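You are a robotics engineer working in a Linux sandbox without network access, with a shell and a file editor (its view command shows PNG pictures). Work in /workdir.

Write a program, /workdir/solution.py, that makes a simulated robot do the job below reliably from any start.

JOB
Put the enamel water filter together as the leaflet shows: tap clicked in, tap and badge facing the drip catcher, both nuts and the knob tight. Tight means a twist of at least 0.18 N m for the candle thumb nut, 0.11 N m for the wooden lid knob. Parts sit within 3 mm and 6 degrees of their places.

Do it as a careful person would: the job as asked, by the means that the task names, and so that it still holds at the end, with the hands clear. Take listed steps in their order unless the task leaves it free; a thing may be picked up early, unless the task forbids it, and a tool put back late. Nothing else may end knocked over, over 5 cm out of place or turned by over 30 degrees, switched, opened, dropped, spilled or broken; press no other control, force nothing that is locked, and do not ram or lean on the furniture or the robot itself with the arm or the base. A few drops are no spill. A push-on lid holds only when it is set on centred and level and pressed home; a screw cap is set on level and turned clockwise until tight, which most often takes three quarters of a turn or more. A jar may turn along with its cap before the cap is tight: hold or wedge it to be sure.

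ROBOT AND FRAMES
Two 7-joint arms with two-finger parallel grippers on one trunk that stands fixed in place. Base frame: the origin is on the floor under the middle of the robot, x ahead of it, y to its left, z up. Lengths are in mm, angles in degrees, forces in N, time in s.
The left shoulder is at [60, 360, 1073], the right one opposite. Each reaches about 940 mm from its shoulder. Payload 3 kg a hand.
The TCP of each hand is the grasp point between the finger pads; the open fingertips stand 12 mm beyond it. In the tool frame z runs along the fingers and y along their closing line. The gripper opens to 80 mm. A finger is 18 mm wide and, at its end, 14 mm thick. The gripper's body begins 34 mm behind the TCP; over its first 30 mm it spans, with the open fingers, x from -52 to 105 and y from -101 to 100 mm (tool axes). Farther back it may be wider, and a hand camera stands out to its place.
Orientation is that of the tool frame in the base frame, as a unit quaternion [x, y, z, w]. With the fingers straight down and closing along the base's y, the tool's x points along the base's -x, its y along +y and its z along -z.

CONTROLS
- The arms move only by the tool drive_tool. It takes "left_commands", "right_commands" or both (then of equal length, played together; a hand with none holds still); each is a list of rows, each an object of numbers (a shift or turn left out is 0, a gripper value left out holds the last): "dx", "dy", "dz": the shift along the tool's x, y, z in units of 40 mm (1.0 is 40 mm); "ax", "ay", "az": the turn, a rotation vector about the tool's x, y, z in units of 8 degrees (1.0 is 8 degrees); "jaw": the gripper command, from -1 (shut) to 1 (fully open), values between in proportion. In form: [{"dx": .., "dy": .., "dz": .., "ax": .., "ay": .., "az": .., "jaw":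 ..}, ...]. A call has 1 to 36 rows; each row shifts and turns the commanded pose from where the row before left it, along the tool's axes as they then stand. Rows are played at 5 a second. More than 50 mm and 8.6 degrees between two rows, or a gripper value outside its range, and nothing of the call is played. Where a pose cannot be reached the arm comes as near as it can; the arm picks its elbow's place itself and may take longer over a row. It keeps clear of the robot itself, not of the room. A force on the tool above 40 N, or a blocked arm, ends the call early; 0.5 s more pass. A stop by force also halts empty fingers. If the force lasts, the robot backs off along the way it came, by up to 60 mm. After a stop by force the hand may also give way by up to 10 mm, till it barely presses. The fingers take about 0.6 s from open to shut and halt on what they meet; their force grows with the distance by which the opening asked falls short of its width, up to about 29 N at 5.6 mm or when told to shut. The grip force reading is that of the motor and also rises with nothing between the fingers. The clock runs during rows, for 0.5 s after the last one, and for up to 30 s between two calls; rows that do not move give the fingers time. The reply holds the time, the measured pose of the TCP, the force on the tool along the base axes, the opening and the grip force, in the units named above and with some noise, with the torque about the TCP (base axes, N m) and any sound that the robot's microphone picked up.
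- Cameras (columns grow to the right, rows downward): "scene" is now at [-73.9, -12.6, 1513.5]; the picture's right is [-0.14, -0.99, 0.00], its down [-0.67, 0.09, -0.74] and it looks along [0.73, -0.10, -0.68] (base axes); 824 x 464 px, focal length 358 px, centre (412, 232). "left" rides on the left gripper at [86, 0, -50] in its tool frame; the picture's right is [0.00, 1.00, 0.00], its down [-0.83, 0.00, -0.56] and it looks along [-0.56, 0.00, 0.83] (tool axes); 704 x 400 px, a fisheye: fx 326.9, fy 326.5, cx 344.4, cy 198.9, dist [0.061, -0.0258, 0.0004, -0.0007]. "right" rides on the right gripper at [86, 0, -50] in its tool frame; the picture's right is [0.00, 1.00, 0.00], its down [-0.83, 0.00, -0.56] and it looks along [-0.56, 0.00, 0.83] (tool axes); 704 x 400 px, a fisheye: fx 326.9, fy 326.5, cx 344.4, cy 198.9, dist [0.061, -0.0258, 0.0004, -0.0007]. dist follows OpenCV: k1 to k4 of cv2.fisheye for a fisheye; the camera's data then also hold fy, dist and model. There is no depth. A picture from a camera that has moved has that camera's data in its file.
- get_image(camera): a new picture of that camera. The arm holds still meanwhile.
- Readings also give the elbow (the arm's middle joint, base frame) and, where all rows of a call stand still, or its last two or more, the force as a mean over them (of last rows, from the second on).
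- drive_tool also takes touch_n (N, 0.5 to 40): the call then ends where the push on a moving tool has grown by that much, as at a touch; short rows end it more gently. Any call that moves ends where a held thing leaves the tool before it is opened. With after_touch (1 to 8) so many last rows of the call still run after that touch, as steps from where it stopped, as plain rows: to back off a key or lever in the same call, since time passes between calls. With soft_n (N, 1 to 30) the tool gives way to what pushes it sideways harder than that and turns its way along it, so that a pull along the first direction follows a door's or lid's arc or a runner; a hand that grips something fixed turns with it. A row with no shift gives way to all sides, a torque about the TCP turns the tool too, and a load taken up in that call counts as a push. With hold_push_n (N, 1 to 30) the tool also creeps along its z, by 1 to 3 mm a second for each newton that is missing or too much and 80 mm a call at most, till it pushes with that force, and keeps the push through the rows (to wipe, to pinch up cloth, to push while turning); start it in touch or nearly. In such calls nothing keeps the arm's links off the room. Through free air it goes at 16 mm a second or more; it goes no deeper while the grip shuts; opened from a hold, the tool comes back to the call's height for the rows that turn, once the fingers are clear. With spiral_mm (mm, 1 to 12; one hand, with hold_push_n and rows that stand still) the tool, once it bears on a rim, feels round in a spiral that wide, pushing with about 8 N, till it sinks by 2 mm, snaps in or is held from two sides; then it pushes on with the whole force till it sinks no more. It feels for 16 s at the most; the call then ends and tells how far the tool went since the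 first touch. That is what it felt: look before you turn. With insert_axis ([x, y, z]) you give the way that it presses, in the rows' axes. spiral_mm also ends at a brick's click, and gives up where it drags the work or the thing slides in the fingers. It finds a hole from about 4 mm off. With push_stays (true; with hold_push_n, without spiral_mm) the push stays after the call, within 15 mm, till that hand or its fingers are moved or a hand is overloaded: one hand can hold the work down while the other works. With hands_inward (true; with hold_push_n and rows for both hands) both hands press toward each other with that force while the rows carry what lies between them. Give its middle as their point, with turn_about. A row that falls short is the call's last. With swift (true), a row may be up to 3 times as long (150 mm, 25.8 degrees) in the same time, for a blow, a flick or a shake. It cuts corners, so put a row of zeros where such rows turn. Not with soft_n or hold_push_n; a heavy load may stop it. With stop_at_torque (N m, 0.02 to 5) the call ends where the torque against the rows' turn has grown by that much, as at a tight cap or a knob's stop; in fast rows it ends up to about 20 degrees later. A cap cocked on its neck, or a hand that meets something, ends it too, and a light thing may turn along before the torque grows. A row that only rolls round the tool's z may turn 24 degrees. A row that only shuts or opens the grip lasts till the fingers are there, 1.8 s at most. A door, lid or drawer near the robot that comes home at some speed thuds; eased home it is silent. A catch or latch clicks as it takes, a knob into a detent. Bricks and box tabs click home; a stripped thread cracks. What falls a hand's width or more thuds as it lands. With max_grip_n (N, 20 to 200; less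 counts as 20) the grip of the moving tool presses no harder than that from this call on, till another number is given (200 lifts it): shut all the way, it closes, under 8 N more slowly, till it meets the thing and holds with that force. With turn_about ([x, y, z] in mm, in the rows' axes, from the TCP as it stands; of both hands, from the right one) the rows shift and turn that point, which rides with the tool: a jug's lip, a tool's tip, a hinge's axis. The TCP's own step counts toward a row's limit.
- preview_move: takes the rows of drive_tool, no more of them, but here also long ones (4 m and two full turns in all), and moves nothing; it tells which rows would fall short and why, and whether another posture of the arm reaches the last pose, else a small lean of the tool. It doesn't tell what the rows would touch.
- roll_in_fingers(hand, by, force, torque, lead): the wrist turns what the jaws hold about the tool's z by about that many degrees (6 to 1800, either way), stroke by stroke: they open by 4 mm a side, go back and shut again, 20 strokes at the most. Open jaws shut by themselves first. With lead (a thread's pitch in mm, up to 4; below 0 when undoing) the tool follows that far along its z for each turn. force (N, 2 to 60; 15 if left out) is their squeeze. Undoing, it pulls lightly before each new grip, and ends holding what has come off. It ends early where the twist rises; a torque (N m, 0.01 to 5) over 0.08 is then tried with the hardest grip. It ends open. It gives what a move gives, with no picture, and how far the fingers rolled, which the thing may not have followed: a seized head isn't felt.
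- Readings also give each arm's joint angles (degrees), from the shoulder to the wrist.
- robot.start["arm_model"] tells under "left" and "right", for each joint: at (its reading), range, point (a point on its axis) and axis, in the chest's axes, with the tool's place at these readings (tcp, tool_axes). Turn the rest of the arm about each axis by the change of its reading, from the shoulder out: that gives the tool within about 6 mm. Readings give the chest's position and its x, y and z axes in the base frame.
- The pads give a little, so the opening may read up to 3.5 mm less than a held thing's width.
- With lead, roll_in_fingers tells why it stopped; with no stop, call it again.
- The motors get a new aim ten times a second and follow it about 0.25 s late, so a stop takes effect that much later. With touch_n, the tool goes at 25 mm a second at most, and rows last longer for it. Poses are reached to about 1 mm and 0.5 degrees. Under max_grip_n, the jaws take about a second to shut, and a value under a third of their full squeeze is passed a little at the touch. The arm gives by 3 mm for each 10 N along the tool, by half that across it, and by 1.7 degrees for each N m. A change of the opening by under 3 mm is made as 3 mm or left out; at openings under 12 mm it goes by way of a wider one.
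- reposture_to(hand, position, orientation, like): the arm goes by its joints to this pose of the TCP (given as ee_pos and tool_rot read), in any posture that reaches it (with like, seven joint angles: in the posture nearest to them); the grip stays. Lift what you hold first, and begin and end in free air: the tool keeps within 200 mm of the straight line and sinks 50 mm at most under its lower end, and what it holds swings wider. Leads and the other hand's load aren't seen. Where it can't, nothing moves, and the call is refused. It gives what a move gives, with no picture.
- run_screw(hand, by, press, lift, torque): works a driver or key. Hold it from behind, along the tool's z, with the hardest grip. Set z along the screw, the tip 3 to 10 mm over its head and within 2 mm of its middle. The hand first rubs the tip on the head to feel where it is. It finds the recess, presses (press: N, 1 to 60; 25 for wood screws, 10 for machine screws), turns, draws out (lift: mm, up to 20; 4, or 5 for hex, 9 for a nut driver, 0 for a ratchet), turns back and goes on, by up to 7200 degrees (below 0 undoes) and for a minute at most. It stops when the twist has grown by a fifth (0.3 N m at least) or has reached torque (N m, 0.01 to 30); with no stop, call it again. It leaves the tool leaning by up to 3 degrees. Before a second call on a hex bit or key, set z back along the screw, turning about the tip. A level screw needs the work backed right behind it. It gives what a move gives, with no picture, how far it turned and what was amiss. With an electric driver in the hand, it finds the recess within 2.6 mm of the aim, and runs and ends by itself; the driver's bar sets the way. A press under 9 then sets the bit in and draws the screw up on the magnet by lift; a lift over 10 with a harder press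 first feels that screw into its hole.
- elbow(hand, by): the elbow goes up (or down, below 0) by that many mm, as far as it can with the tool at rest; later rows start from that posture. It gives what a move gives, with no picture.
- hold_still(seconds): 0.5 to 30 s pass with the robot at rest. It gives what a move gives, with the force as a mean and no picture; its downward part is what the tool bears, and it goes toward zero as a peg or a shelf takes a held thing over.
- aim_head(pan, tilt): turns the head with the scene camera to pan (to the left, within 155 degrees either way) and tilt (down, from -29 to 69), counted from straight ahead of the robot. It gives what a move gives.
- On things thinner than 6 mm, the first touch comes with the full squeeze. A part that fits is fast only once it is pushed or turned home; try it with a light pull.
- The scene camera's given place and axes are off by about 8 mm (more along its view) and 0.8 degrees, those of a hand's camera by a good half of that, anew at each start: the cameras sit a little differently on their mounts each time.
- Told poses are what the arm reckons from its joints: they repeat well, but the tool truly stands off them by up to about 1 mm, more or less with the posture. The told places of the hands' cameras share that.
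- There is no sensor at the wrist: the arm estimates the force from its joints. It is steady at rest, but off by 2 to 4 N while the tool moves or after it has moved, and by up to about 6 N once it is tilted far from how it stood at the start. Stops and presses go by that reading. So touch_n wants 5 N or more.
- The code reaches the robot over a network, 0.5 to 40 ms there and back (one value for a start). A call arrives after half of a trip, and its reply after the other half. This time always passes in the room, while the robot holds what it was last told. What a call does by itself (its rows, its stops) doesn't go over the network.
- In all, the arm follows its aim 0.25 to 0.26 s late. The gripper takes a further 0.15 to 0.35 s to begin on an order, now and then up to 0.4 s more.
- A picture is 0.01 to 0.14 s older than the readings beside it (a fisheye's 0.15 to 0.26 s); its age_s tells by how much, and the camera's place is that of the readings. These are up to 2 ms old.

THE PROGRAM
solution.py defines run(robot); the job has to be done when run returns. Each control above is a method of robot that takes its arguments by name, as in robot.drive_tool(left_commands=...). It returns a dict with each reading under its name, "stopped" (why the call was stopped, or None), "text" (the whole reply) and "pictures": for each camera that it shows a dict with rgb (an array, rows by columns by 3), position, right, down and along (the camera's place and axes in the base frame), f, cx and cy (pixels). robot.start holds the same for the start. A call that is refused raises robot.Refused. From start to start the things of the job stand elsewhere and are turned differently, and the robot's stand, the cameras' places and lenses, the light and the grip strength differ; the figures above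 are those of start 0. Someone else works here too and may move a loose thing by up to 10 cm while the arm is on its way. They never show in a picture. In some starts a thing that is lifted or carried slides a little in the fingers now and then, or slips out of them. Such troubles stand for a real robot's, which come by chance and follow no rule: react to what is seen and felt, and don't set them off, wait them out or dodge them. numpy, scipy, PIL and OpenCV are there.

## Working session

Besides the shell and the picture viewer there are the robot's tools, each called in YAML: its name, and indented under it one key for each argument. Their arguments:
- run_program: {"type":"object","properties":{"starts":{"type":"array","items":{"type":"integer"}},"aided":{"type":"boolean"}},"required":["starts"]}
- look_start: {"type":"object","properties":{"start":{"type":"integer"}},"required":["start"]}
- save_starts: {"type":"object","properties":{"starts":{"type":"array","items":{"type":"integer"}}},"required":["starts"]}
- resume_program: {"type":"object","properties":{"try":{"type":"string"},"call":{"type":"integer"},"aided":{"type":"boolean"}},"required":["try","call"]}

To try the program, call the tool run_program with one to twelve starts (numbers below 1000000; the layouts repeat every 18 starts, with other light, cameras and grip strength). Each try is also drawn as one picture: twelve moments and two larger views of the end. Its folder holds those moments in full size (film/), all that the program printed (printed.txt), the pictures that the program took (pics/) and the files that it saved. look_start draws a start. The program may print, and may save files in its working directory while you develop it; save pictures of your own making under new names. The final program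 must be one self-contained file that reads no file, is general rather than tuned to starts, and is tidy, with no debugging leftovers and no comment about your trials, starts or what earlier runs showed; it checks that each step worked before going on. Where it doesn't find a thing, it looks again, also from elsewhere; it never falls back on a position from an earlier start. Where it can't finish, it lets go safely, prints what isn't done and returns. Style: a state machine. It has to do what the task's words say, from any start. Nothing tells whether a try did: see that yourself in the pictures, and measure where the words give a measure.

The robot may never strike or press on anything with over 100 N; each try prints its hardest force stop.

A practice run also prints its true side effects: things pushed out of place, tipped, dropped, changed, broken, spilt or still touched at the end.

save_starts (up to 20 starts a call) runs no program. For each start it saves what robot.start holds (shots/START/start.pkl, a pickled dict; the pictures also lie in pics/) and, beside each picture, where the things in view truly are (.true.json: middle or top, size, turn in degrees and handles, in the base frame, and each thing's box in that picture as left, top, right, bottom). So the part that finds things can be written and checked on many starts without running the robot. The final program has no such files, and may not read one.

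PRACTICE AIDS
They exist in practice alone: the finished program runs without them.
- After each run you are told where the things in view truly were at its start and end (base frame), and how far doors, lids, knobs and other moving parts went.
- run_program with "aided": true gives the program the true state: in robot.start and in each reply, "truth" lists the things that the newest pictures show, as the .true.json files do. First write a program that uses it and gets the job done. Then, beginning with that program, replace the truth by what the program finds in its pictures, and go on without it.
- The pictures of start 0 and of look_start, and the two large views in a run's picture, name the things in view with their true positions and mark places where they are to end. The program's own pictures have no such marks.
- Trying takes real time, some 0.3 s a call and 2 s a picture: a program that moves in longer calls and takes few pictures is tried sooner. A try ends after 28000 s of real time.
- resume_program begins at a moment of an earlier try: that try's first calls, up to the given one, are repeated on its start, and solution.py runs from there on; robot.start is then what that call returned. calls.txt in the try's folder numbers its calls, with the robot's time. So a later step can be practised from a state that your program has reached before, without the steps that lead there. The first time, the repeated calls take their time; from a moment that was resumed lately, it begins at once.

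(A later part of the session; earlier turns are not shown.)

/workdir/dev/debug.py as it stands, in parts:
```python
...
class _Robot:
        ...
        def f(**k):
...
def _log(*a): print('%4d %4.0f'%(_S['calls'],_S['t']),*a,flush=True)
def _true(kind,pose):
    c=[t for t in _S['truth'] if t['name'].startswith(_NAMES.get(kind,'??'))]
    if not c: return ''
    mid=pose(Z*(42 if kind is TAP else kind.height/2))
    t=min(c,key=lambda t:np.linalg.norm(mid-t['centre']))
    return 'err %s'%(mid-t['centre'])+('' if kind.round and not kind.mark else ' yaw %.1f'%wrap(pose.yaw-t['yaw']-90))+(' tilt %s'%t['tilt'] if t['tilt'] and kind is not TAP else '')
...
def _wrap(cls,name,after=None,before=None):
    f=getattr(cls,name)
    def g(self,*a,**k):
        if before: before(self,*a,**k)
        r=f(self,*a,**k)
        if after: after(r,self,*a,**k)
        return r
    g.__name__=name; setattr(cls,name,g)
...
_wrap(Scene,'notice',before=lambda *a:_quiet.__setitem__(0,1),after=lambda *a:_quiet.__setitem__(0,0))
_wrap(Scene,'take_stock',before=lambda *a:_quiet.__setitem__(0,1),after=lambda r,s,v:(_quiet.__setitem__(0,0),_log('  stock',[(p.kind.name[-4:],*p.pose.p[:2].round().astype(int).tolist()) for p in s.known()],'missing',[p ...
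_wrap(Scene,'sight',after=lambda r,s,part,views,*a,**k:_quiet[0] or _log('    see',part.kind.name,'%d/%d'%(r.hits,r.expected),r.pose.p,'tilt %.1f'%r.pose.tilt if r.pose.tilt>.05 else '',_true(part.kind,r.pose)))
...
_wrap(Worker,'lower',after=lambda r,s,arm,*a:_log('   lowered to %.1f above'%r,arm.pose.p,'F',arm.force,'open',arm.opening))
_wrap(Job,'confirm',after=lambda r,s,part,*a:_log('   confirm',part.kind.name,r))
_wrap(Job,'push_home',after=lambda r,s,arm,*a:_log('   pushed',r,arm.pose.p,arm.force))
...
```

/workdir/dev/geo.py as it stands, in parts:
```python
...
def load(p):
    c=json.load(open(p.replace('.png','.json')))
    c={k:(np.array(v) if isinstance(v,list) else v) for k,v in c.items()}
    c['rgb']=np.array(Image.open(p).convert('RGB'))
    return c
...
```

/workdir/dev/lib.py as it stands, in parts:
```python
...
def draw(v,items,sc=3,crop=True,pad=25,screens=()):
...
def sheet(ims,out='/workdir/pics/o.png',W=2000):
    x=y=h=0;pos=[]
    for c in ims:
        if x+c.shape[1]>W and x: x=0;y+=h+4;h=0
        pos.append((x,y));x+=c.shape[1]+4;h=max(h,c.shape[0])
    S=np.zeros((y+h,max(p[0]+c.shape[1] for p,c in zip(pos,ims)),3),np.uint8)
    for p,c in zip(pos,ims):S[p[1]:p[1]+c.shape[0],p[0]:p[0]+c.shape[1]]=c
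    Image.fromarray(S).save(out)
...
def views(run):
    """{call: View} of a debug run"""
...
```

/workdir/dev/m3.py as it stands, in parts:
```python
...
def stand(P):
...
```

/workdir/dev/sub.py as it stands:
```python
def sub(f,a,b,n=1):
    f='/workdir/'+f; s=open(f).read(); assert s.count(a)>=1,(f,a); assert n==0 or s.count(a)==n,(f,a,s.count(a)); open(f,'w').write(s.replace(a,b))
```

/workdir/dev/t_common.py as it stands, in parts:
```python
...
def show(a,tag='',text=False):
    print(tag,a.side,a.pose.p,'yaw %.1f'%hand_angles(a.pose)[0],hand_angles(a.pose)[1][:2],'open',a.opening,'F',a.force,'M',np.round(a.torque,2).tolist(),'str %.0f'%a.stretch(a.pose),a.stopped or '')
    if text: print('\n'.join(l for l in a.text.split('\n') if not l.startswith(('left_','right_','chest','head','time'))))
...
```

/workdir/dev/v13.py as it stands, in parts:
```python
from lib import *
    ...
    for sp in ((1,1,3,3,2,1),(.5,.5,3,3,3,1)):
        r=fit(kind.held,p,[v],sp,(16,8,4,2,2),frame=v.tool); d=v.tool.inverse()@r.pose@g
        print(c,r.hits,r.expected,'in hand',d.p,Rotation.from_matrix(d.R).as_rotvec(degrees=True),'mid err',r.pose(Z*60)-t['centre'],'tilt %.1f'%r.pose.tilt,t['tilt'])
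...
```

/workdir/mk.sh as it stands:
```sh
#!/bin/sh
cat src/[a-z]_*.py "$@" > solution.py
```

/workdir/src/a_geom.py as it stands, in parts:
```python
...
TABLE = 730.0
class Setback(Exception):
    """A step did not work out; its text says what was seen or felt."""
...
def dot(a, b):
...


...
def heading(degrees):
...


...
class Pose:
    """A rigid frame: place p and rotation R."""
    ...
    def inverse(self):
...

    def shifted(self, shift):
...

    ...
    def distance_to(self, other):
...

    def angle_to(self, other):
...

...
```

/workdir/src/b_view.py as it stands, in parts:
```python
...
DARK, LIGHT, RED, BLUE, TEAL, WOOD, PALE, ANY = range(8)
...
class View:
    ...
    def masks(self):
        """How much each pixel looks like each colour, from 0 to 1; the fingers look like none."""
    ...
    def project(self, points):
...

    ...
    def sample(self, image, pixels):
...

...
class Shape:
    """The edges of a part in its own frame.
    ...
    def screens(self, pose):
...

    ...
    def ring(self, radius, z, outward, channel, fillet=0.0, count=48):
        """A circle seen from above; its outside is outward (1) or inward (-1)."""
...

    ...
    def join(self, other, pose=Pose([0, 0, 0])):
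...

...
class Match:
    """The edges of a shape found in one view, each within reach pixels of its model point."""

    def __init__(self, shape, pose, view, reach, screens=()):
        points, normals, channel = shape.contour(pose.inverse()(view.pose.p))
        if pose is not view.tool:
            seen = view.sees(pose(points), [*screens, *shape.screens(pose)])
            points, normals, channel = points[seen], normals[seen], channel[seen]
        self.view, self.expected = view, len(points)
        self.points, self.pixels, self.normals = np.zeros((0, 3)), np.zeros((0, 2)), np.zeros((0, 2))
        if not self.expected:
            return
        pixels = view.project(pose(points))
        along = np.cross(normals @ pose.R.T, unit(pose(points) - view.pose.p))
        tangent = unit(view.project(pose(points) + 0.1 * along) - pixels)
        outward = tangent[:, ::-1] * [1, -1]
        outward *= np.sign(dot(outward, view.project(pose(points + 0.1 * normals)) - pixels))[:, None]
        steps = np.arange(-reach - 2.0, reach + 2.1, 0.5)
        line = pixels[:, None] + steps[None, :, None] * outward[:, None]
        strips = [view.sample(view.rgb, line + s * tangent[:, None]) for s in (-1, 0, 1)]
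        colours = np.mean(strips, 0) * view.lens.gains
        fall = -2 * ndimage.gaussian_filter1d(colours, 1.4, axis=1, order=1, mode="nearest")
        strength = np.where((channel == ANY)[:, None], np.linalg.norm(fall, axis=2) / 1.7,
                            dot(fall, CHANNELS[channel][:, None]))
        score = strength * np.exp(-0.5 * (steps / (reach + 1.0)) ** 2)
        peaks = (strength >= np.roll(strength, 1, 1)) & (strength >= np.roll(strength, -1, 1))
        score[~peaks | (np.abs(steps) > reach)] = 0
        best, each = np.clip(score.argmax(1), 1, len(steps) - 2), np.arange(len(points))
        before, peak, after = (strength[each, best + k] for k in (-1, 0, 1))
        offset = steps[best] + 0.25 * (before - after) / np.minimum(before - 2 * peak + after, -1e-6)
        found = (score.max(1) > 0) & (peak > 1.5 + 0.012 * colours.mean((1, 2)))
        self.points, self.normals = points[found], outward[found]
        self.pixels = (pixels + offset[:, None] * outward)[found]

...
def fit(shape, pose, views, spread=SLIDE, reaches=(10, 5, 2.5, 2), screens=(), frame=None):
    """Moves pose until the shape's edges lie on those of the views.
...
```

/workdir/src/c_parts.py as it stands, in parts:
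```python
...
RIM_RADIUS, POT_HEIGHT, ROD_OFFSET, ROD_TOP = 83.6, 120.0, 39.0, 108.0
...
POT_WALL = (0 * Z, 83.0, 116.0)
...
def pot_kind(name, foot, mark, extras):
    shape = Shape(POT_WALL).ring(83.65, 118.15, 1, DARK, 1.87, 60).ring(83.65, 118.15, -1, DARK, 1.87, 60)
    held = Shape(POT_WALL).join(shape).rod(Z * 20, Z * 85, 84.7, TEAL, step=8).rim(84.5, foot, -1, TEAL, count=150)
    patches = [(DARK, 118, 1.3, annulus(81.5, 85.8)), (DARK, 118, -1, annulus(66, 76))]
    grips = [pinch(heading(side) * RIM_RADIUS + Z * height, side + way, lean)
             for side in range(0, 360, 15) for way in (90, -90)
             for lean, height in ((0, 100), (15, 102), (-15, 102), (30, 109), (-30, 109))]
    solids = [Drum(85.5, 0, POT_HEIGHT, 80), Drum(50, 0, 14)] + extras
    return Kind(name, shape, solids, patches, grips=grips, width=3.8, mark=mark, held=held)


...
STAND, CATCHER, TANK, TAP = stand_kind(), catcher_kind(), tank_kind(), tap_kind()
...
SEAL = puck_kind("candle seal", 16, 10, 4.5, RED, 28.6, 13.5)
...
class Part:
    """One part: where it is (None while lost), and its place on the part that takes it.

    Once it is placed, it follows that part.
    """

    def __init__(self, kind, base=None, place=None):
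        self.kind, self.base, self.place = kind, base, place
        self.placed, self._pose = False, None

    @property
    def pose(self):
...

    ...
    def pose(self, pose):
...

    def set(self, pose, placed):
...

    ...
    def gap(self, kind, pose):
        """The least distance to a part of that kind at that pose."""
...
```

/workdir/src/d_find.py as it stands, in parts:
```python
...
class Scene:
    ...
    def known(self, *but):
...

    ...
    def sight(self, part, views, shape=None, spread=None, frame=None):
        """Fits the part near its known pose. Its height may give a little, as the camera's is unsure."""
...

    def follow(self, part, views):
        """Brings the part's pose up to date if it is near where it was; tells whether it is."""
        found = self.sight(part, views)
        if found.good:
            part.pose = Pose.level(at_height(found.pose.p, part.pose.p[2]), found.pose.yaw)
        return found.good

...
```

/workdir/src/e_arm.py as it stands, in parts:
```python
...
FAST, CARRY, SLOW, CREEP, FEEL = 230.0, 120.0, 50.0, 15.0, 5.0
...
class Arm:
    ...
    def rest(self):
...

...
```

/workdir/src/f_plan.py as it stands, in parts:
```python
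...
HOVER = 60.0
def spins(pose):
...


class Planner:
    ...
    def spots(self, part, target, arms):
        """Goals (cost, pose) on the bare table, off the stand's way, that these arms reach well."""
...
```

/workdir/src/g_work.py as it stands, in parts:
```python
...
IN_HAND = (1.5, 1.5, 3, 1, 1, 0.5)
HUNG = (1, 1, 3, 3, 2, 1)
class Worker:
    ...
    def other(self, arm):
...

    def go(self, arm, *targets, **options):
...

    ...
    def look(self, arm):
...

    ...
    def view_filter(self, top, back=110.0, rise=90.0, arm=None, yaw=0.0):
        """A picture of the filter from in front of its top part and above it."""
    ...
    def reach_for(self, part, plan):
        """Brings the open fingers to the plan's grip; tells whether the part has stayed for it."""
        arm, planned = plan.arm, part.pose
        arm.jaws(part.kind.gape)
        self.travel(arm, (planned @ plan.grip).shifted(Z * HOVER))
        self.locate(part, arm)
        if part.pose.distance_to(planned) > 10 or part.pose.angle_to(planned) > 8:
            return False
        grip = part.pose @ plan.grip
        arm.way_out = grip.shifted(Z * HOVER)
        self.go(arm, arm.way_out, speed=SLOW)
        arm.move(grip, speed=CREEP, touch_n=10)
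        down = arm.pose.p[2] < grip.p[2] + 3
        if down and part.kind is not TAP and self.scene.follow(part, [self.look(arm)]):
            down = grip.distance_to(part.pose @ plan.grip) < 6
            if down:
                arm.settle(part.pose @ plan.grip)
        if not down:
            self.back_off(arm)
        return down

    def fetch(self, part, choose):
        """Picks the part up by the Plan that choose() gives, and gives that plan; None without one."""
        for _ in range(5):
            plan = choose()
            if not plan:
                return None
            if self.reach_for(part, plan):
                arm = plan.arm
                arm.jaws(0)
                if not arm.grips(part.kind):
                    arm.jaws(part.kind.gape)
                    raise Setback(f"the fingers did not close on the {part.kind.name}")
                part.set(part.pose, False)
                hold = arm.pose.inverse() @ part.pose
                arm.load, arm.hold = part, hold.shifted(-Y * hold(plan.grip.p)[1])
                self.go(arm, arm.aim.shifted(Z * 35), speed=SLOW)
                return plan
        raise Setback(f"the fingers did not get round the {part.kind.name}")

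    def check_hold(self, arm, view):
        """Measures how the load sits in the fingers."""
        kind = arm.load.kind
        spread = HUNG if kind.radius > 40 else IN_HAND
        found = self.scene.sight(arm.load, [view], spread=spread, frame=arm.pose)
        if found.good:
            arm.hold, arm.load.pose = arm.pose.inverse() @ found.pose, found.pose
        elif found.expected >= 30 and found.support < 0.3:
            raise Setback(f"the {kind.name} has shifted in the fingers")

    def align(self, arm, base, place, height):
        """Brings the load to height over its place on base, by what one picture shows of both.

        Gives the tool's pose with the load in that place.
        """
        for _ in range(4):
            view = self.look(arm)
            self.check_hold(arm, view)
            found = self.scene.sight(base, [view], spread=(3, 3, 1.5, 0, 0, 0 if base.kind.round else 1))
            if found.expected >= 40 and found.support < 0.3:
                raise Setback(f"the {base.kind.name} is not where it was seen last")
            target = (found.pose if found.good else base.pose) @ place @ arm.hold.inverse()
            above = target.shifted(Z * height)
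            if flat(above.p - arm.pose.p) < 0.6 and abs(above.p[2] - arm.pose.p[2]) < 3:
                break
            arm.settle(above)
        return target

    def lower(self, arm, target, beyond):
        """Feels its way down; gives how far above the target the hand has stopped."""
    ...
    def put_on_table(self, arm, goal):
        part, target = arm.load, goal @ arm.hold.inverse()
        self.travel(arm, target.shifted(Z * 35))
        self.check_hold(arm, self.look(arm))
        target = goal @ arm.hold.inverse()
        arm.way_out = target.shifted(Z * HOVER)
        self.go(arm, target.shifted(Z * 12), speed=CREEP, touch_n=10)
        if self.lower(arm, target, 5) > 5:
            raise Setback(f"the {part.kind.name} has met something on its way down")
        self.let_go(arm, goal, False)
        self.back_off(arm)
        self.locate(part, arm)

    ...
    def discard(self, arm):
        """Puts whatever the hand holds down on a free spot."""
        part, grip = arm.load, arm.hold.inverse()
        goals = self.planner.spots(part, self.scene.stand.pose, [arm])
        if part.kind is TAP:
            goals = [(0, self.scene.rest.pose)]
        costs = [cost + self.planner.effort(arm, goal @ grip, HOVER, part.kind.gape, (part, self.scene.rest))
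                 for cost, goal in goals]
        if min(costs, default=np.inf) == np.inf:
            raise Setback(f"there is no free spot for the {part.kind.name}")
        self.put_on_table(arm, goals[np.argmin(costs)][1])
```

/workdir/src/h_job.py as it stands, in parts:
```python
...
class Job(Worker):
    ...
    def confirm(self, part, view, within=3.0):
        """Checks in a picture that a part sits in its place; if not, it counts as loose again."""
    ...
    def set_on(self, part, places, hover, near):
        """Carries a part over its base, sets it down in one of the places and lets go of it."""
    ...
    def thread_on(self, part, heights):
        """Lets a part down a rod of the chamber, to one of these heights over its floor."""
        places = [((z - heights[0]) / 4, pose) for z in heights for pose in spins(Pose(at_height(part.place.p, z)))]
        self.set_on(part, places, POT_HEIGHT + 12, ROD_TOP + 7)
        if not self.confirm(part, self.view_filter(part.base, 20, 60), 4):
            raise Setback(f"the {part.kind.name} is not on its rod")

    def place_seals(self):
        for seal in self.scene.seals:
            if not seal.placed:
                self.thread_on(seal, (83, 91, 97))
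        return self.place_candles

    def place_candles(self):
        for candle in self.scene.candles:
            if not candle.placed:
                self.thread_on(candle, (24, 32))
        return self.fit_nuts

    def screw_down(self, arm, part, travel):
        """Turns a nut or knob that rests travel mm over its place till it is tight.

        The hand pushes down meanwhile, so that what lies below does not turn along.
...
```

View /workdir/pics/o.png

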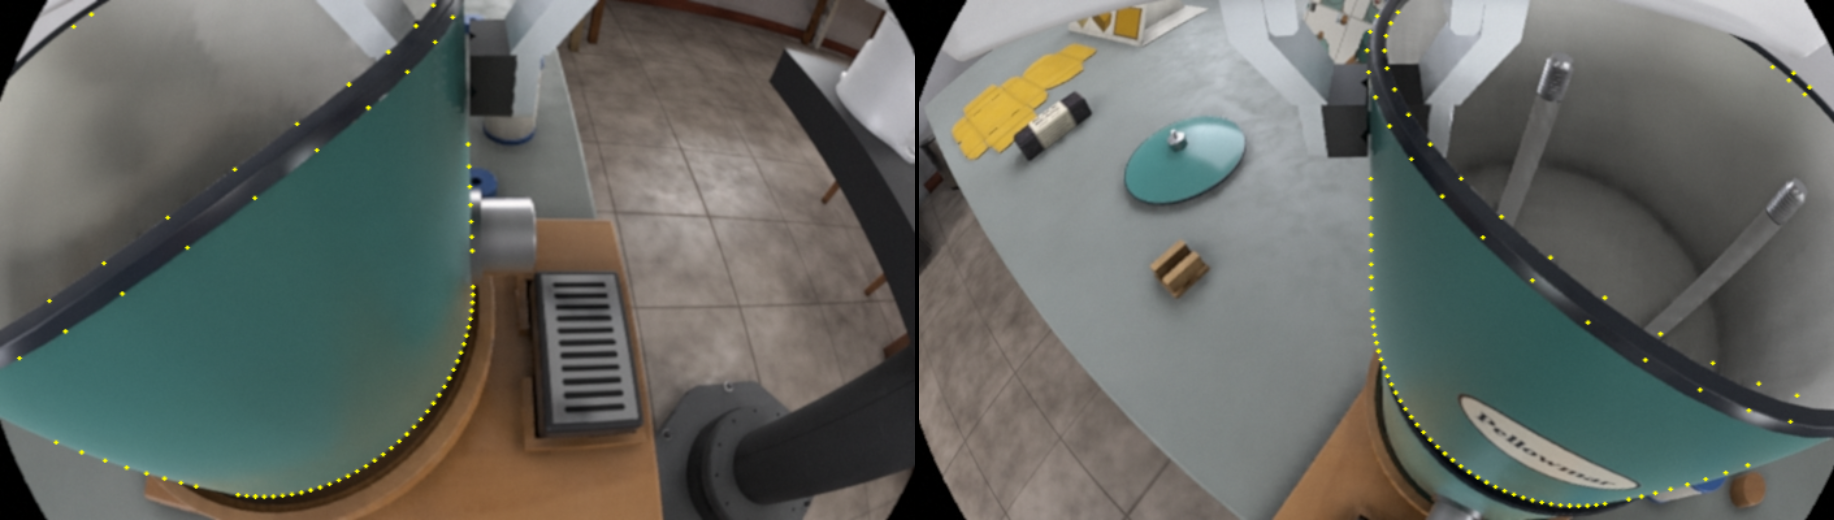

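```bash
cd /workdir/dev && python3 - <<'E'
from sub import sub
sub('src/b_view.py','''    """The edges of a shape found in one view, each within reach pixels of its model point."""''','''    """The edges of a shape found in one view, each within reach pixels of its model point.

    Where the shape is nearer than the fingers, pixels count as they would at the fingers.
    """''')
sub('src/b_view.py','''        steps = np.arange(-reach - 2.0, reach + 2.1, 0.5)
''','''        outward *= np.maximum(100 / np.linalg.norm(pose(points) - view.pose.p, axis=1), 1)[:, None]
        steps = np.arange(-reach - 2.0, reach + 2.1, 0.5)
''')
sub('src/b_view.py','''self.points, self.normals = points[found], outward[found]''','''self.points, self.normals = points[found], (outward / dot(outward, outward)[:, None])[found]''')
sub('src/g_work.py','''        """Measures how the load sits in the fingers."""
        kind = arm.load.kind
        spread = HUNG if kind.radius > 40 else IN_HAND
        found = self.scene.sight(arm.load, [view], spread=spread, frame=arm.pose)
        if found.good:
            arm.hold, arm.load.pose = arm.pose.inverse() @ found.pose, found.pose
        elif found.expected >= 30 and found.support < 0.3:
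            raise Setback(f"the {kind.name} has shifted in the fingers")
''','''        """Measures how the load sits in the fingers, slid or not; tells whether it showed there."""
        part = arm.load
        spread = HUNG if part.kind.radius > 40 else IN_HAND
        found = max((fit(part.kind.held, part.pose.shifted(-Z * slide), [view], spread, (14, 7, 3, 2),
                         self.scene.screens(part), arm.pose) for slide in (0, 4, 8)), key=lambda each: each.merit)
        if found.good:
            arm.hold, part.pose = arm.pose.inverse() @ found.pose, found.pose
        return found.support > 0.35 or found.expected < 30
''')
sub('src/g_work.py','''            self.check_hold(arm, view)
            found''','''            if not self.check_hold(arm, view):
                raise Setback(f"the {arm.load.kind.name} has shifted in the fingers")
            found''')
sub('src/g_work.py','''        self.check_hold(arm, self.look(arm))
        target = goal @ arm.hold.inverse()
        arm.way_out = target.shifted(Z * HOVER)
        self.go(arm, target.shifted(Z * 12), speed=CREEP, touch_n=10)
        if self.lower(arm, target, 5) > 5:
''','''        doubt = 5 if part.kind is TAP or self.check_hold(arm, self.look(arm)) else 22
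        target = goal @ arm.hold.inverse()
        arm.way_out = target.shifted(Z * HOVER)
        self.go(arm, target.shifted(Z * (doubt + 7)), speed=CREEP, touch_n=10)
        if self.lower(arm, target, 5) > doubt:
''')
sub('src/g_work.py','''                part.set(part.pose, False)
''','''                if part.pose.p[2] < TABLE + 3:
                    part.source = part.pose
                part.set(part.pose, False)
''')
sub('src/g_work.py','''        goals = self.planner.spots(part, self.scene.stand.pose, [arm])
        if part.kind is TAP:
            goals = [(0, self.scene.rest.pose)]
''','''        goals = [] if part.kind is TAP else self.planner.spots(part, self.scene.stand.pose, [arm])
        if all(other.gap(part.kind, part.source) > 3 for other in self.scene.known(part, self.scene.rest)):
            goals += [(0, pose) for pose in (spins(part.source) if part.kind.round else [part.source])]
''')
sub('src/g_work.py','"""Puts whatever the hand holds down on a free spot."""','"""Puts whatever the hand holds back where it came from, else on a free spot."""')
sub('src/c_parts.py','''        self.placed, self._pose = False, None
''','''        self.placed, self._pose, self.source = False, None, None
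''')
sub('src/c_parts.py','''    """One part: where it is (None while lost), and its place on the part that takes it.
''','''    """One part: where it is, where it last stood on the table, and its place on the part that takes it.
''')
sub('src/g_work.py','''self.scene.follow(part, [self.look(arm)]):''','''self.scene.follow(part, [self.look(arm)], part.kind.held):''')
sub('src/d_find.py','''    def follow(self, part, views):''','''    def follow(self, part, views, shape=None):''')
sub('src/d_find.py','''        found = self.sight(part, views)
        if found.good:
            part.pose''','''        found = self.sight(part, views, shape)
        if found.good:
            part.pose''')
sub('dev/debug.py','''_wrap(Job,'confirm',''','''def _held(r,s,arm,v):
    k=arm.load.kind; g=min(k.grips,key=lambda g:g.distance_to(arm.hold.inverse())+g.angle_to(arm.hold.inverse())); d=arm.hold@g; f=fit(k.held,arm.load.pose,[v],(.01,0,0,0,0,0),(2,),s.scene.screens(arm.load))
    _log('    hold',k.name,r,'%d/%d'%(f.hits,f.expected),d.p,Rotation.from_matrix(d.R).as_rotvec(degrees=True),_true(k,arm.load.pose))
_wrap(Worker,'check_hold',after=_held)
_wrap(Job,'confirm',''')
E
sed -i 's/r=fit(kind.held,p,\[v\],sp,(16,8,4,2,2),frame=v.tool)/r=max((fit(kind.held,p.shifted(-Z*s),[v],sp,(14,7,3,2),frame=v.tool) for s in (0,4,8)),key=lambda f:f.merit)/' v13.py; python3 v13.py; cd ..; ./mk.sh dev/debug.py
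```

```text
86 69 73 in hand [ 0.24  0.95 -0.15] [ 0.28 -0.15  0.18] mid err [-0.97  0.66  0.92] tilt 0.1 0
86 69 73 in hand [ 0.21  0.82 -0.16] [ 0.2  -0.12  0.17] mid err [-1.05  0.65  1.03] tilt 0.1 0
95 54 70 in hand [ 0.76  0.16 -0.7 ] [ 1.43 -0.03  0.27] mid err [ 0.05  0.53 -0.05] tilt 1.4 1
95 53 70 in hand [ 0.19  0.15 -0.67] [ 1.44  0.   -0.09] mid err [ 0.04  0.5  -0.1 ] tilt 1.4 1
101 60 73 in hand [ 0.69 -0.27 -0.92] [ 1.41 -0.07  0.13] mid err [0.   0.64 0.78] tilt 0.3 0
101 60 73 in hand [ 0.19 -0.25 -0.91] [ 1.44 -0.06 -0.19] mid err [-0.    0.61  0.73] tilt 0.2 0
176 76 81 in hand [-0.49 -0.62 -1.65] [-0.2   0.04 -0.44] mid err [-0.08 -0.91  0.86] tilt 0.2 0
176 75 81 in hand [-0.12 -0.59 -1.66] [-0.17  0.06 -0.69] mid err [-0.08 -0.93  0.9 ] tilt 0.2 0
181 53 81 in hand [0.38 0.25 3.  ] [-1.6  -0.01  0.32] mid err [-0.27  0.06  1.37] tilt 1.4 2
181 59 81 in hand [-0.06  0.3   2.23] [-1.64 -0.26  0.88] mid err [-0.48  0.03  2.08] tilt 1.5 2
187 52 82 in hand [0.09 0.14 3.48] [-1.62  0.07  0.31] mid err [ 0.43 -0.7   0.79] tilt 1.4 2
187 52 82 in hand [-0.11  0.15  3.44] [-1.64  0.04  0.45] mid err [ 0.43 -0.67  0.8 ] tilt 1.4 2
193 53 80 in hand [-0.19  0.35  2.  ] [-1.61 -0.32  0.89] mid err [-0.28 -0.54  1.96] tilt 1.6 2
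193 54 79 in hand [-0.27  0.31  2.05] [-1.7  -0.42  0.87] mid err [-0.14 -0.42  1.78] tilt 1.8 2
```

```bash
cd /workdir/dev && python3 - <<'E'
from sub import sub
sub('src/g_work.py','''        if found.good:
            arm.hold, part.pose''','''        if found.support > 0.5 and found.hits >= 12:
            arm.hold, part.pose''')
E
cd ..; ./mk.sh dev/debug.py
```

```text
(no output)
```

run_program:
  starts: [3]
  aided: true

```text
start 3: the program ran to its end; ended at 879 s after 610 calls; force stops 0; side effects: none; picture: runs/035_start3/film.png
truly, at the start (base frame, mm): oak filter stand middle [749.0, -21.0, 767.0], turned -86.0 degrees; drip catcher middle [644.0, 161.0, 741.0], turned -108.0 degrees; enamel tank middle [867.0, 218.0, 790.0], turned -79.0 degrees; enamel top chamber middle [886.0, -240.0, 790.0], turned -1.0 degrees; candle seal middle [680.0, -347.0, 735.0], turned 58.0 degrees; filter candle middle [733.0, -210.0, 766.0], turned -129.0 degrees; candle seal middle [753.0, -481.0, 735.0], turned 164.0 degrees; filter candle middle [592.0, -249.0, 766.0], turned 36.0 degrees; enamel lid middle [799.0, 433.0, 755.0], turned 178.0 degrees; push-in tap middle [682.0, 292.0, 772.0], turned -95.0 degrees; candle thumb nut middle [619.0, -171.0, 737.0], turned -117.0 degrees; candle thumb nut middle [626.0, -448.0, 737.0], turned 77.0 degrees; wooden lid knob middle [755.0, -311.0, 741.0], turned 12.0 degrees; tap rest middle [674.0, 293.0, 742.0], turned -95.0 degrees
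truly, at the end (base frame, mm): oak filter stand middle [666.0, -38.0, 767.0], turned -89.0 degrees; drip catcher middle [562.0, -40.0, 755.0], turned 91.0 degrees; enamel tank middle [708.0, -37.0, 856.0], turned -88.0 degrees; enamel top chamber middle [709.0, -38.0, 966.0], turned -88.0 degrees; filter candle middle [733.0, -210.0, 766.0], turned -129.0 degrees; candle seal middle [753.0, -481.0, 735.0], turned 164.0 degrees; filter candle middle [592.0, -249.0, 766.0], turned 36.0 degrees; enamel lid middle [799.0, 433.0, 755.0], turned 178.0 degrees; push-in tap middle [590.0, -41.0, 837.0], turned -88.0 degrees; candle thumb nut middle [619.0, -171.0, 737.0], turned -117.0 degrees; candle thumb nut middle [626.0, -448.0, 737.0], turned 77.0 degrees; wooden lid knob middle [755.0, -311.0, 741.0], turned 12.0 degrees; tap rest middle [674.0, 293.0, 742.0], turned -95.0 degrees; bean packet middle [728.0, 740.0, 750.0], turned -6.0 degrees
truly, parts that move: yellow mailer right inner wall turns from 90 (shut) to 0 (open) degrees: 0 at the start, 0 to 0 on the way, 0 at the end
r', 563, -41), ('tap', 590, -43), ('rest', 683, 292)] missing ['candle seal'] [array([-1.7, -1.4,  2.1,  0.1,  0.1,  0.2]), array([-2. ,  5.6, -5.8, -0.3, -0.1,  0.2])]
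 509  744   stock [('tank', 708, -38), ('mber', 708, -39), ('tand', 666, -39), ('lid', 798, 433), ('ndle', 733, -211), ('ndle', 591, -251), ('knob', 755, -313), (' nut', 619, -172), (' nut', 626, -449), ('seal', 708, 1), ('seal', 752, -483), ('cher', 563, -41), ('tap', 590, -43), ('rest', 683, 292)] missing ['candle seal'] [array([-1.7, -1.4,  2.1,  0.1,  0.1,  0.2]), array([-2. ,  5.6, -5.8, -0.3, -0.1,  0.2])]
 536  781   stock [('tank', 708, -38), ('mber', 708, -39), ('tand', 666, -39), ('lid', 799, 433), ('ndle', 733, -211), ('ndle', 591, -251), ('knob', 755, -313), (' nut', 619, -172), (' nut', 626, -449), ('seal', 708, 1), ('seal', 752, -482), ('cher', 563, -41), ('tap', 589, -43), ('rest', 683, 292)] missing ['candle seal'] [array([-1.7, -1.4,  2.1,  0.1,  0.1,  0.2]), array([-2. ,  5.6, -5.8, -0.3, -0.1,  0.2])]
take_stock: cannot find the candle seal
 536  781 == recover
 536  781 == take_stock
 558  808   stock [('tank', 708, -38), ('mber', 709, -39), ('tand', 666, -39), ('lid', 798, 433), ('ndle', 732, -211), ('ndle', 592, -251), ('knob', 755, -313), (' nut', 620, -172), (' nut', 626, -449), ('seal', 708, 1), ('seal', 752, -483), ('cher', 563, -41), ('tap', 590, -43), ('rest', 683, 292)] missing ['candle seal'] [array([-1.7, -1.4,  2.1,  0.1,  0.1,  0.2]), array([-2. ,  5.6, -5.8, -0.3, -0.1,  0.2])]
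 583  841   stock [('tank', 708, -38), ('mber', 709, -39), ('tand', 666, -39), ('lid', 798, 432), ('ndle', 733, -211), ('ndle', 592, -251), ('knob', 755, -313), (' nut', 619, -172), (' nut', 626, -449), ('seal', 708, 1), ('seal', 752, -483), ('cher', 563, -41), ('tap', 590, -43), ('rest', 683, 292)] missing ['candle seal'] [array([-1.7, -1.4,  2.1,  0.1,  0.1,  0.2]), array([-2. ,  5.6, -5.8, -0.3, -0.1,  0.2])]
 609  875   stock [('tank', 708, -38), ('mber', 709, -39), ('tand', 666, -39), ('lid', 799, 433), ('ndle', 732, -211), ('ndle', 591, -251), ('knob', 754, -313), (' nut', 619, -172), (' nut', 626, -449), ('seal', 708, 1), ('seal', 752, -482), ('cher', 563, -41), ('tap', 590, -43), ('rest', 683, 292)] missing ['candle seal'] [array([-1.7, -1.4,  2.1,  0.1,  0.1,  0.2]), array([-2. ,  5.6, -5.8, -0.3, -0.1,  0.2])]
take_stock: cannot find the candle seal
Not done: lid, filter candle, filter candle, lid knob, thumb nut, thumb nut, candle seal, candle seal
 610  879 end; cpu 69 s
```

```bash
cd /workdir && cat > lg.sh <<'E'
#!/bin/sh
# lg.sh run from-pattern [lines]
awk "/$2/{f=1} f" runs/$1*/printed.txt | grep -v '  stock' | sed 's/  */ /g; s/\[ /[/g' | cut -c1-170 | head -${3:-60}
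E
chmod +x lg.sh; ./lg.sh 035 place_chamber 52; cd dev; python3 - <<'E'
from sub import sub
sub('dev/debug.py',"""_log('  stock',[(p.kind.name[-4:],*p.pose.p[:2].round().astype(int).tolist()) for p in s.known()],'missing',[p.kind.name for p in r],[a.mount for a in {x.lens:0 for x in v}])""","""_log('  stock missing',[p.kind.name for p in r])""")
E
```

```text
 169 282 == place_chamber
 169 282 plan top chamber 0.6 right [814. -282. 830.] yaw 119 lean 0 -> [663. 33. 1006.] yaw 33 lean 0
 175 294 see top chamber 85/98 [885.7 -240.7 730. ] err [-0.3 -0.7 -0. ] yaw 0.2
 179 301 see top chamber 70/81 [885.6 -241.1 730.9] err [-0.4 -1.1 0.9] yaw 0.2
 188 316 hold top chamber True 54/78 [-0.2 0.2 -1.4] [-1.6 0.4 0.7] err [0.1 -0.3 1.9] yaw 0.9 tilt 2
 188 316 see tank 14/17 [707.9 -37.9 796.2] err [-0.1 -0.9 0.2] yaw 0.5
 194 321 hold top chamber True 57/81 [0.3 0. -1. ] [-1.7 0.5 0.4] err [-0.6 -0.8 1.3] yaw 0.9
 194 321 see tank 19/28 [708. -37.9 796.3] err [-0. -0.9 0.3] yaw 0.5
 200 326 hold top chamber True 62/81 [0.2 -0.1 -1.1] [-1.7 0.5 0.6] err [0. -0.1 1.1] yaw 0.6
 200 326 see tank 28/34 [708. -38. 796.7] err [0. -1. 0.7] yaw 0.5
 202 333 lowered to 0.5 above [663.4 32.4 1006. ] F [0.2 -1.2 -3.8] open 4.3
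 210 342 see tank 45/92 [705.9 -38. 802.3] err [-2.1 -1. 6.3] yaw 0.5
 210 342 see top chamber 75/78 [708.9 -38.4 907.3] tilt 0.2 err [-0.3 -1.2 1.3] yaw 0.5
 210 342 confirm top chamber True
 210 342 yaw top chamber True 1.7 err [-0.1 -1.4 0. ] yaw -0.3
 210 342 == place_seals
 210 342 plan candle seal 3.2 right [680. -348. 744.] yaw 0 lean 0 -> [708. 1. 1002.] yaw 92 lean 0
 214 350 see candle seal 60/60 [679.6 -346.9 730.5] err [-0.4 0.1 0.5]
 218 357 see candle seal 60/60 [679.6 -346.8 730.6] err [-0.4 0.2 0.6]
 227 373 hold candle seal True 37/41 [-0.9 -0.2 -0.4] [-0.1 0.2 -0.3] err [0.4 1. -0.6]
 227 373 see top chamber 56/63 [708.9 -38.1 906.6] err [-0.1 -1.1 0.6] yaw -0.3
 233 378 hold candle seal True 38/41 [-1. -0.1 -0.1] [-0. -0.2 -0.3] err [-0.1 1.4 -0.7] tilt 1
 233 378 see top chamber 47/59 [708.9 -37.9 906.4] err [-0.1 -0.9 0.4] yaw -0.3
 235 386 lowered to -0.3 above [707.9 0.5 1002.5] F [0. -0.8 1.1] open 31.2
 240 394 see top chamber 91/97 [708.6 -38.1 906.9] err [-0.4 -0.1 0.9] yaw -0.3
 240 394 see candle seal 26/60 [712.8 1.6 917.6] tilt 1.4 err [3.9 0.6 -2.4]
place_seals: the candle seal does not show in its place
 240 394 == recover
 240 394 == take_stock
take_stock: cannot find the candle seal
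 313 488 == recover
 313 488 == take_stock
take_stock: cannot find the candle seal
 387 586 == recover
 387 586 == take_stock
take_stock: cannot find the candle seal
 462 684 == recover
 462 684 == take_stock
take_stock: cannot find the candle seal
 536 781 == recover
 536 781 == take_stock
take_stock: cannot find the candle seal
Not done: lid, filter candle, filter candle, lid knob, thumb nut, thumb nut, candle seal, candle seal
 610 879 end; cpu 69 s
```

```bash
cd /workdir/dev && cat > show.py <<'E'
from lib import *
# show.py run call[:x0,y0,x1,y1] ... (picture turned so that the fingers are on top)
V=views(sys.argv[1]); ims=[]
for a in sys.argv[2:]:
    c,_,box=a.partition(':'); c=min(V.calls,key=lambda k:abs(k-int(c))); im=V[c].rgb.astype(np.uint8)[::-1,::-1]
    if box: x0,y0,x1,y1=map(int,box.split(',')); im=im[y0:y1,x0:x1]; s=min(700/im.shape[1],500/im.shape[0])
    else: s=1
    im=cv2.resize(im,None,fx=s,fy=s,interpolation=cv2.INTER_CUBIC); cv2.putText(im,str(c),(4,16),0,.6,(255,255,0),2); ims.append(im)
sheet(ims,W=1420)
E
python3 show.py 035 227 240 210 218
```

```text
(no output)
```

View /workdir/pics/o.png

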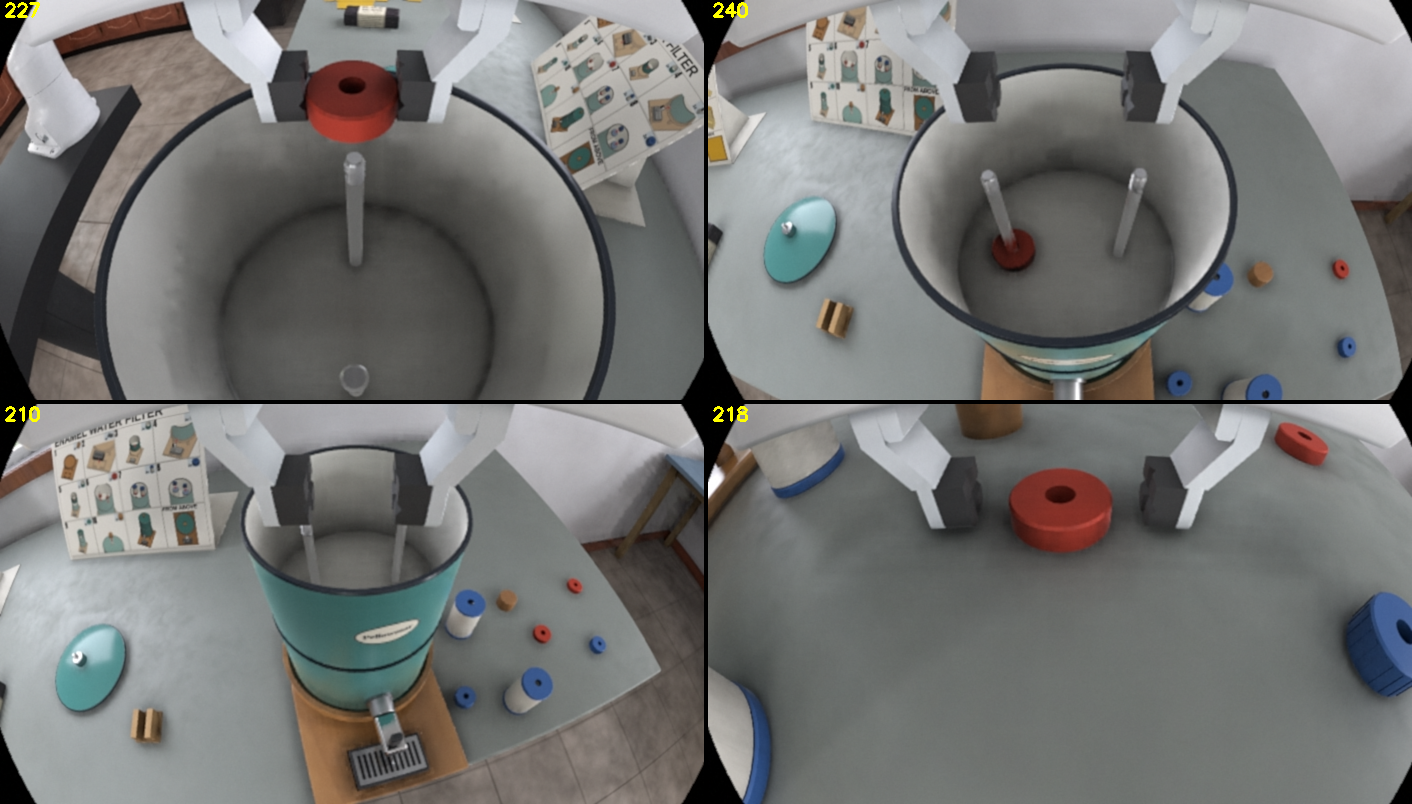

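```bash
cd /workdir/dev && cat > v14.py <<'E'
from lib import *
V=views('035'); v=V[240]; p=Pose([708.6,1,920]); r=fit(SEAL.shape,p,[v],(3,3,2,2,2,0),(8,4,3,2)); print(r.pose.p,r.hits)
a=draw(v,[(SEAL.shape,p)],sc=8,pad=12); b=draw(v,[(SEAL.shape,r.pose)],sc=8,pad=12)
sheet([np.clip(x*2.,0,255).astype(np.uint8) for x in (a,b)])
print(v.sample(v.rgb,v.project(p(heading(np.arange(0,360,45.))*11+Z*10))[None]),v.sample(v.masks[RED],v.project(p(heading(np.arange(0,360,45.))*11+Z*10))[None]))
E
python3 v14.py
```

```text
[712.87   1.61 917.45] 26
[[[91.27 67.23 64.85]
  [76.   63.05 61.05]
  [59.05 23.84 18.84]
  [61.17 22.25 18.11]
  [67.37 25.04 20.04]
  [69.5  25.31 19.91]
  [73.35 26.41 20.41]
  [66.66 23.66 19.  ]]] [[0. 0. 1. 1. 1. 1. 1. 1.]]
```

View /workdir/pics/o.png

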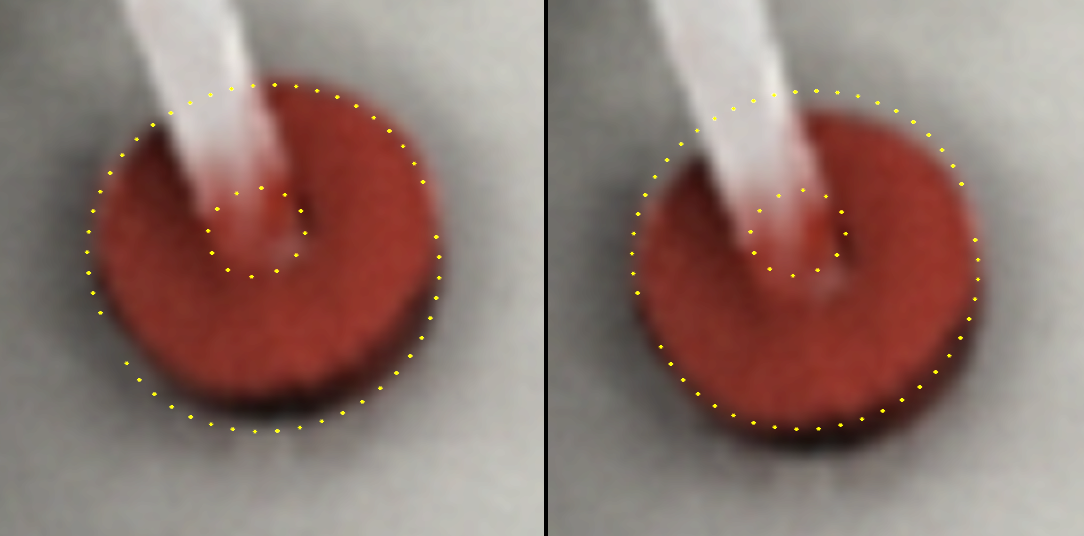

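```bash
cd /workdir/dev && python3 - <<'E'
from sub import sub
sub('src/h_job.py','''        self.set_on(part, places, POT_HEIGHT + 12, ROD_TOP + 7)
        if not self.confirm(part, self.view_filter(part.base, 20, 60), 4):
            raise Setback(f"the {part.kind.name} is not on its rod")

    def place_seals(self):
        for seal in self.scene.seals:
            if not seal.placed:
                self.thread_on(seal, (83, 91, 97))
        return self.place_candles

    def place_candles(self):
        for candle in self.scene.candles:
            if not candle.placed:
                self.thread_on(candle, (24, 32))
        return self.fit_nuts
''','''        self.set_on(part, places, POT_HEIGHT + 12, ROD_TOP + 7)
        return self.view_filter(part.base, 20, 60)

    def place_seals(self):
        for seal in self.scene.seals:
            if not seal.placed:
                view = self.thread_on(seal, (83, 91, 97))
                face = seal.pose(10 * heading(np.arange(0, 360, 10.0)) + Z * SEAL.height)
                if view.sample(view.masks[RED], view.project(face)).mean() < 0.45:
                    seal.set(seal.pose, False)
                    raise Setback("the candle seal is not round its rod")
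        return self.place_candles

    def place_candles(self):
        for candle in self.scene.candles:
            if not candle.placed and not self.confirm(candle, self.thread_on(candle, (24, 32)), 4):
                raise Setback("the filter candle is not down on its seal")
        return self.fit_nuts
''')
sub('src/h_job.py','''"""Lets a part down a rod of the chamber, to one of these heights over its floor."""''','''"""Lets a part down a rod of the chamber to one of these heights; gives a view of the result."""''')
sub('src/c_parts.py','''    shape = Shape(POT_WALL).ring(83.65, 118.15, 1''','''    wall = (Z * (foot + 1), 84.3, 114 - foot)
    shape = Shape(wall).ring(83.65, 118.15, 1''')
sub('src/c_parts.py','''    held = Shape(POT_WALL).join(shape)''','''    held = Shape(POT_WALL).join(shape)''')
E
cd ..; ./mk.sh dev/debug.py
```

```text
(no output)
```

run_program:
  starts: [3]
  aided: true

```text
start 3: the program ran to its end; ended at 1965 s after 1073 calls; force stops 0; side effects: wf knob is still touched; picture: runs/036_start3/film.png
truly, at the start (base frame, mm): oak filter stand middle [749.0, -21.0, 767.0], turned -86.0 degrees; drip catcher middle [644.0, 161.0, 741.0], turned -108.0 degrees; enamel tank middle [867.0, 218.0, 790.0], turned -79.0 degrees; enamel top chamber middle [886.0, -240.0, 790.0], turned -1.0 degrees; candle seal middle [680.0, -347.0, 735.0], turned 58.0 degrees; filter candle middle [733.0, -210.0, 766.0], turned -129.0 degrees; candle seal middle [753.0, -481.0, 735.0], turned 164.0 degrees; filter candle middle [592.0, -249.0, 766.0], turned 36.0 degrees; enamel lid middle [799.0, 433.0, 755.0], turned 178.0 degrees; push-in tap middle [682.0, 292.0, 772.0], turned -95.0 degrees; candle thumb nut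 middle [619.0, -171.0, 737.0], turned -117.0 degrees; candle thumb nut middle [626.0, -448.0, 737.0], turned 77.0 degrees; wooden lid knob middle [755.0, -311.0, 741.0], turned 12.0 degrees; tap rest middle [674.0, 293.0, 742.0], turned -95.0 degrees
truly, at the end (base frame, mm): oak filter stand middle [667.0, -38.0, 767.0], turned -89.0 degrees; drip catcher middle [563.0, -39.0, 755.0], turned 91.0 degrees; enamel tank middle [710.0, -35.0, 856.0], turned -93.0 degrees; enamel top chamber middle [709.0, -35.0, 966.0], turned -87.0 degrees; filter candle middle [708.0, 5.0, 966.0], turned 143.0 degrees; filter candle middle [712.0, -73.0, 966.0], turned -154.0 degrees; enamel lid middle [582.0, -500.0, 1059.0], turned 146.0 degrees; push-in tap middle [592.0, -29.0, 837.0], turned -93.0 degrees; candle thumb nut middle [707.0, 4.0, 1009.0], turned -145.0 degrees; candle thumb nut middle [711.0, -74.0, 1009.0], turned 127.0 degrees; wooden lid knob middle [582.0, -500.0, 1088.0], turned 12.0 degrees; tap rest middle [674.0, 293.0, 742.0], turned -95.0 degrees; bean packet middle [728.0, 740.0, 750.0], turned -6.0 degrees
7.8  -35.6 1019.5]  err [ 0.8 -0.6  1. ]
1024 1908     hold lid knob True 36/36 [ 0.5 -0.1  2.3] [0.  0.1 0.1] err [-1.6 -0.4  1. ]
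1024 1908     see lid 43/43 [ 707.9  -35.5 1019.5]  err [ 0.9 -0.5  1. ]
1029 1912     hold lid knob True 36/36 [ 0.5 -0.1  2.1] [-0.1 -0.   0.1] err [-1.  -0.4  0.9]
1029 1912     see lid 46/46 [ 707.9  -35.6 1019.3]  err [ 0.9 -0.6  0.8]
1033 1919    lowered to 4.3 above [ 707.7  -35.5 1086.7] F [ 0.4 -0.2 -3.8] open 31.0
1036 1922     hold lid knob True 38/38 [ 0.5 -0.3  2.2] [ 0.  -0.3  0.1] err [-1.5 -0.   1. ]
1036 1922     see lid 40/45 [ 710.1  -36.9 1033.2]  err [ 0.1 -0.9 -0.3]
1042 1927     hold lid knob True 36/36 [ 0.5 -0.2  2.2] [ 0.  -0.4  0.1] err [-1.3  0.2  0.4]
1042 1927     see lid 6/47 [ 707.8  -35.9 1019.1]  err [ -3.2   1.1 -27.4]
fit_knob: the lid is not where it was seen last
1042 1927 == recover
1046 1936     hold lid knob True 35/35 [ 0.5 -0.2  1. ] [ 0.1 -0.5  0.1] err [-1.4 -0.6  0.7]
recover: the right hand stopped on its way: stopped in row 5 (right hand): the force on the tool changed by as much as was asked; the commanded pose now lies on the row's line, as far along as the tool got
1051 1940     hold lid knob True 34/34 [ 0.9 -0.1 -2.7] [-0.  -0.8  0.1] err [-1.  -0.2  0.8]
recover: the right hand stopped on its way: stopped in row 3 (right hand): the force on the tool changed by as much as was asked; the commanded pose now lies on the row's line, as far along as the tool got
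1056 1945     hold lid knob True 34/34 [ 1.2 -0.1 -2.7] [-0.1 -0.9  0.1] err [-2.1  0.1  0.7]
recover: the right hand stopped on its way: stopped in row 4 (right hand): the force on the tool changed by as much as was asked; the commanded pose now lies on the row's line, as far along as the tool got
1061 1950     hold lid knob True 37/37 [ 1.5 -0.2 -4.5] [-0.2 -1.1  0.1] err [-1.1 -0.8  0.6]
recover: the right hand stopped on its way: stopped in row 3 (right hand): the force on the tool changed by as much as was asked; the commanded pose now lies on the row's line, as far along as the tool got
1066 1955     hold lid knob True 39/39 [ 1.6 -0.2 -4.6] [-0.2 -1.5  0.1] err [-1.3 -0.7  0.8]
recover: the right hand stopped on its way: stopped in row 3 (right hand): the force on the tool changed by as much as was asked; the commanded pose now lies on the row's line, as far along as the tool got
1071 1960     hold lid knob True 39/39 [ 1.6 -0.2 -4.6] [-0.3 -1.8  0.1] err [-1.6 -0.7  0.9]
Not done: lid knob
1073 1965 end; cpu 65 s
```

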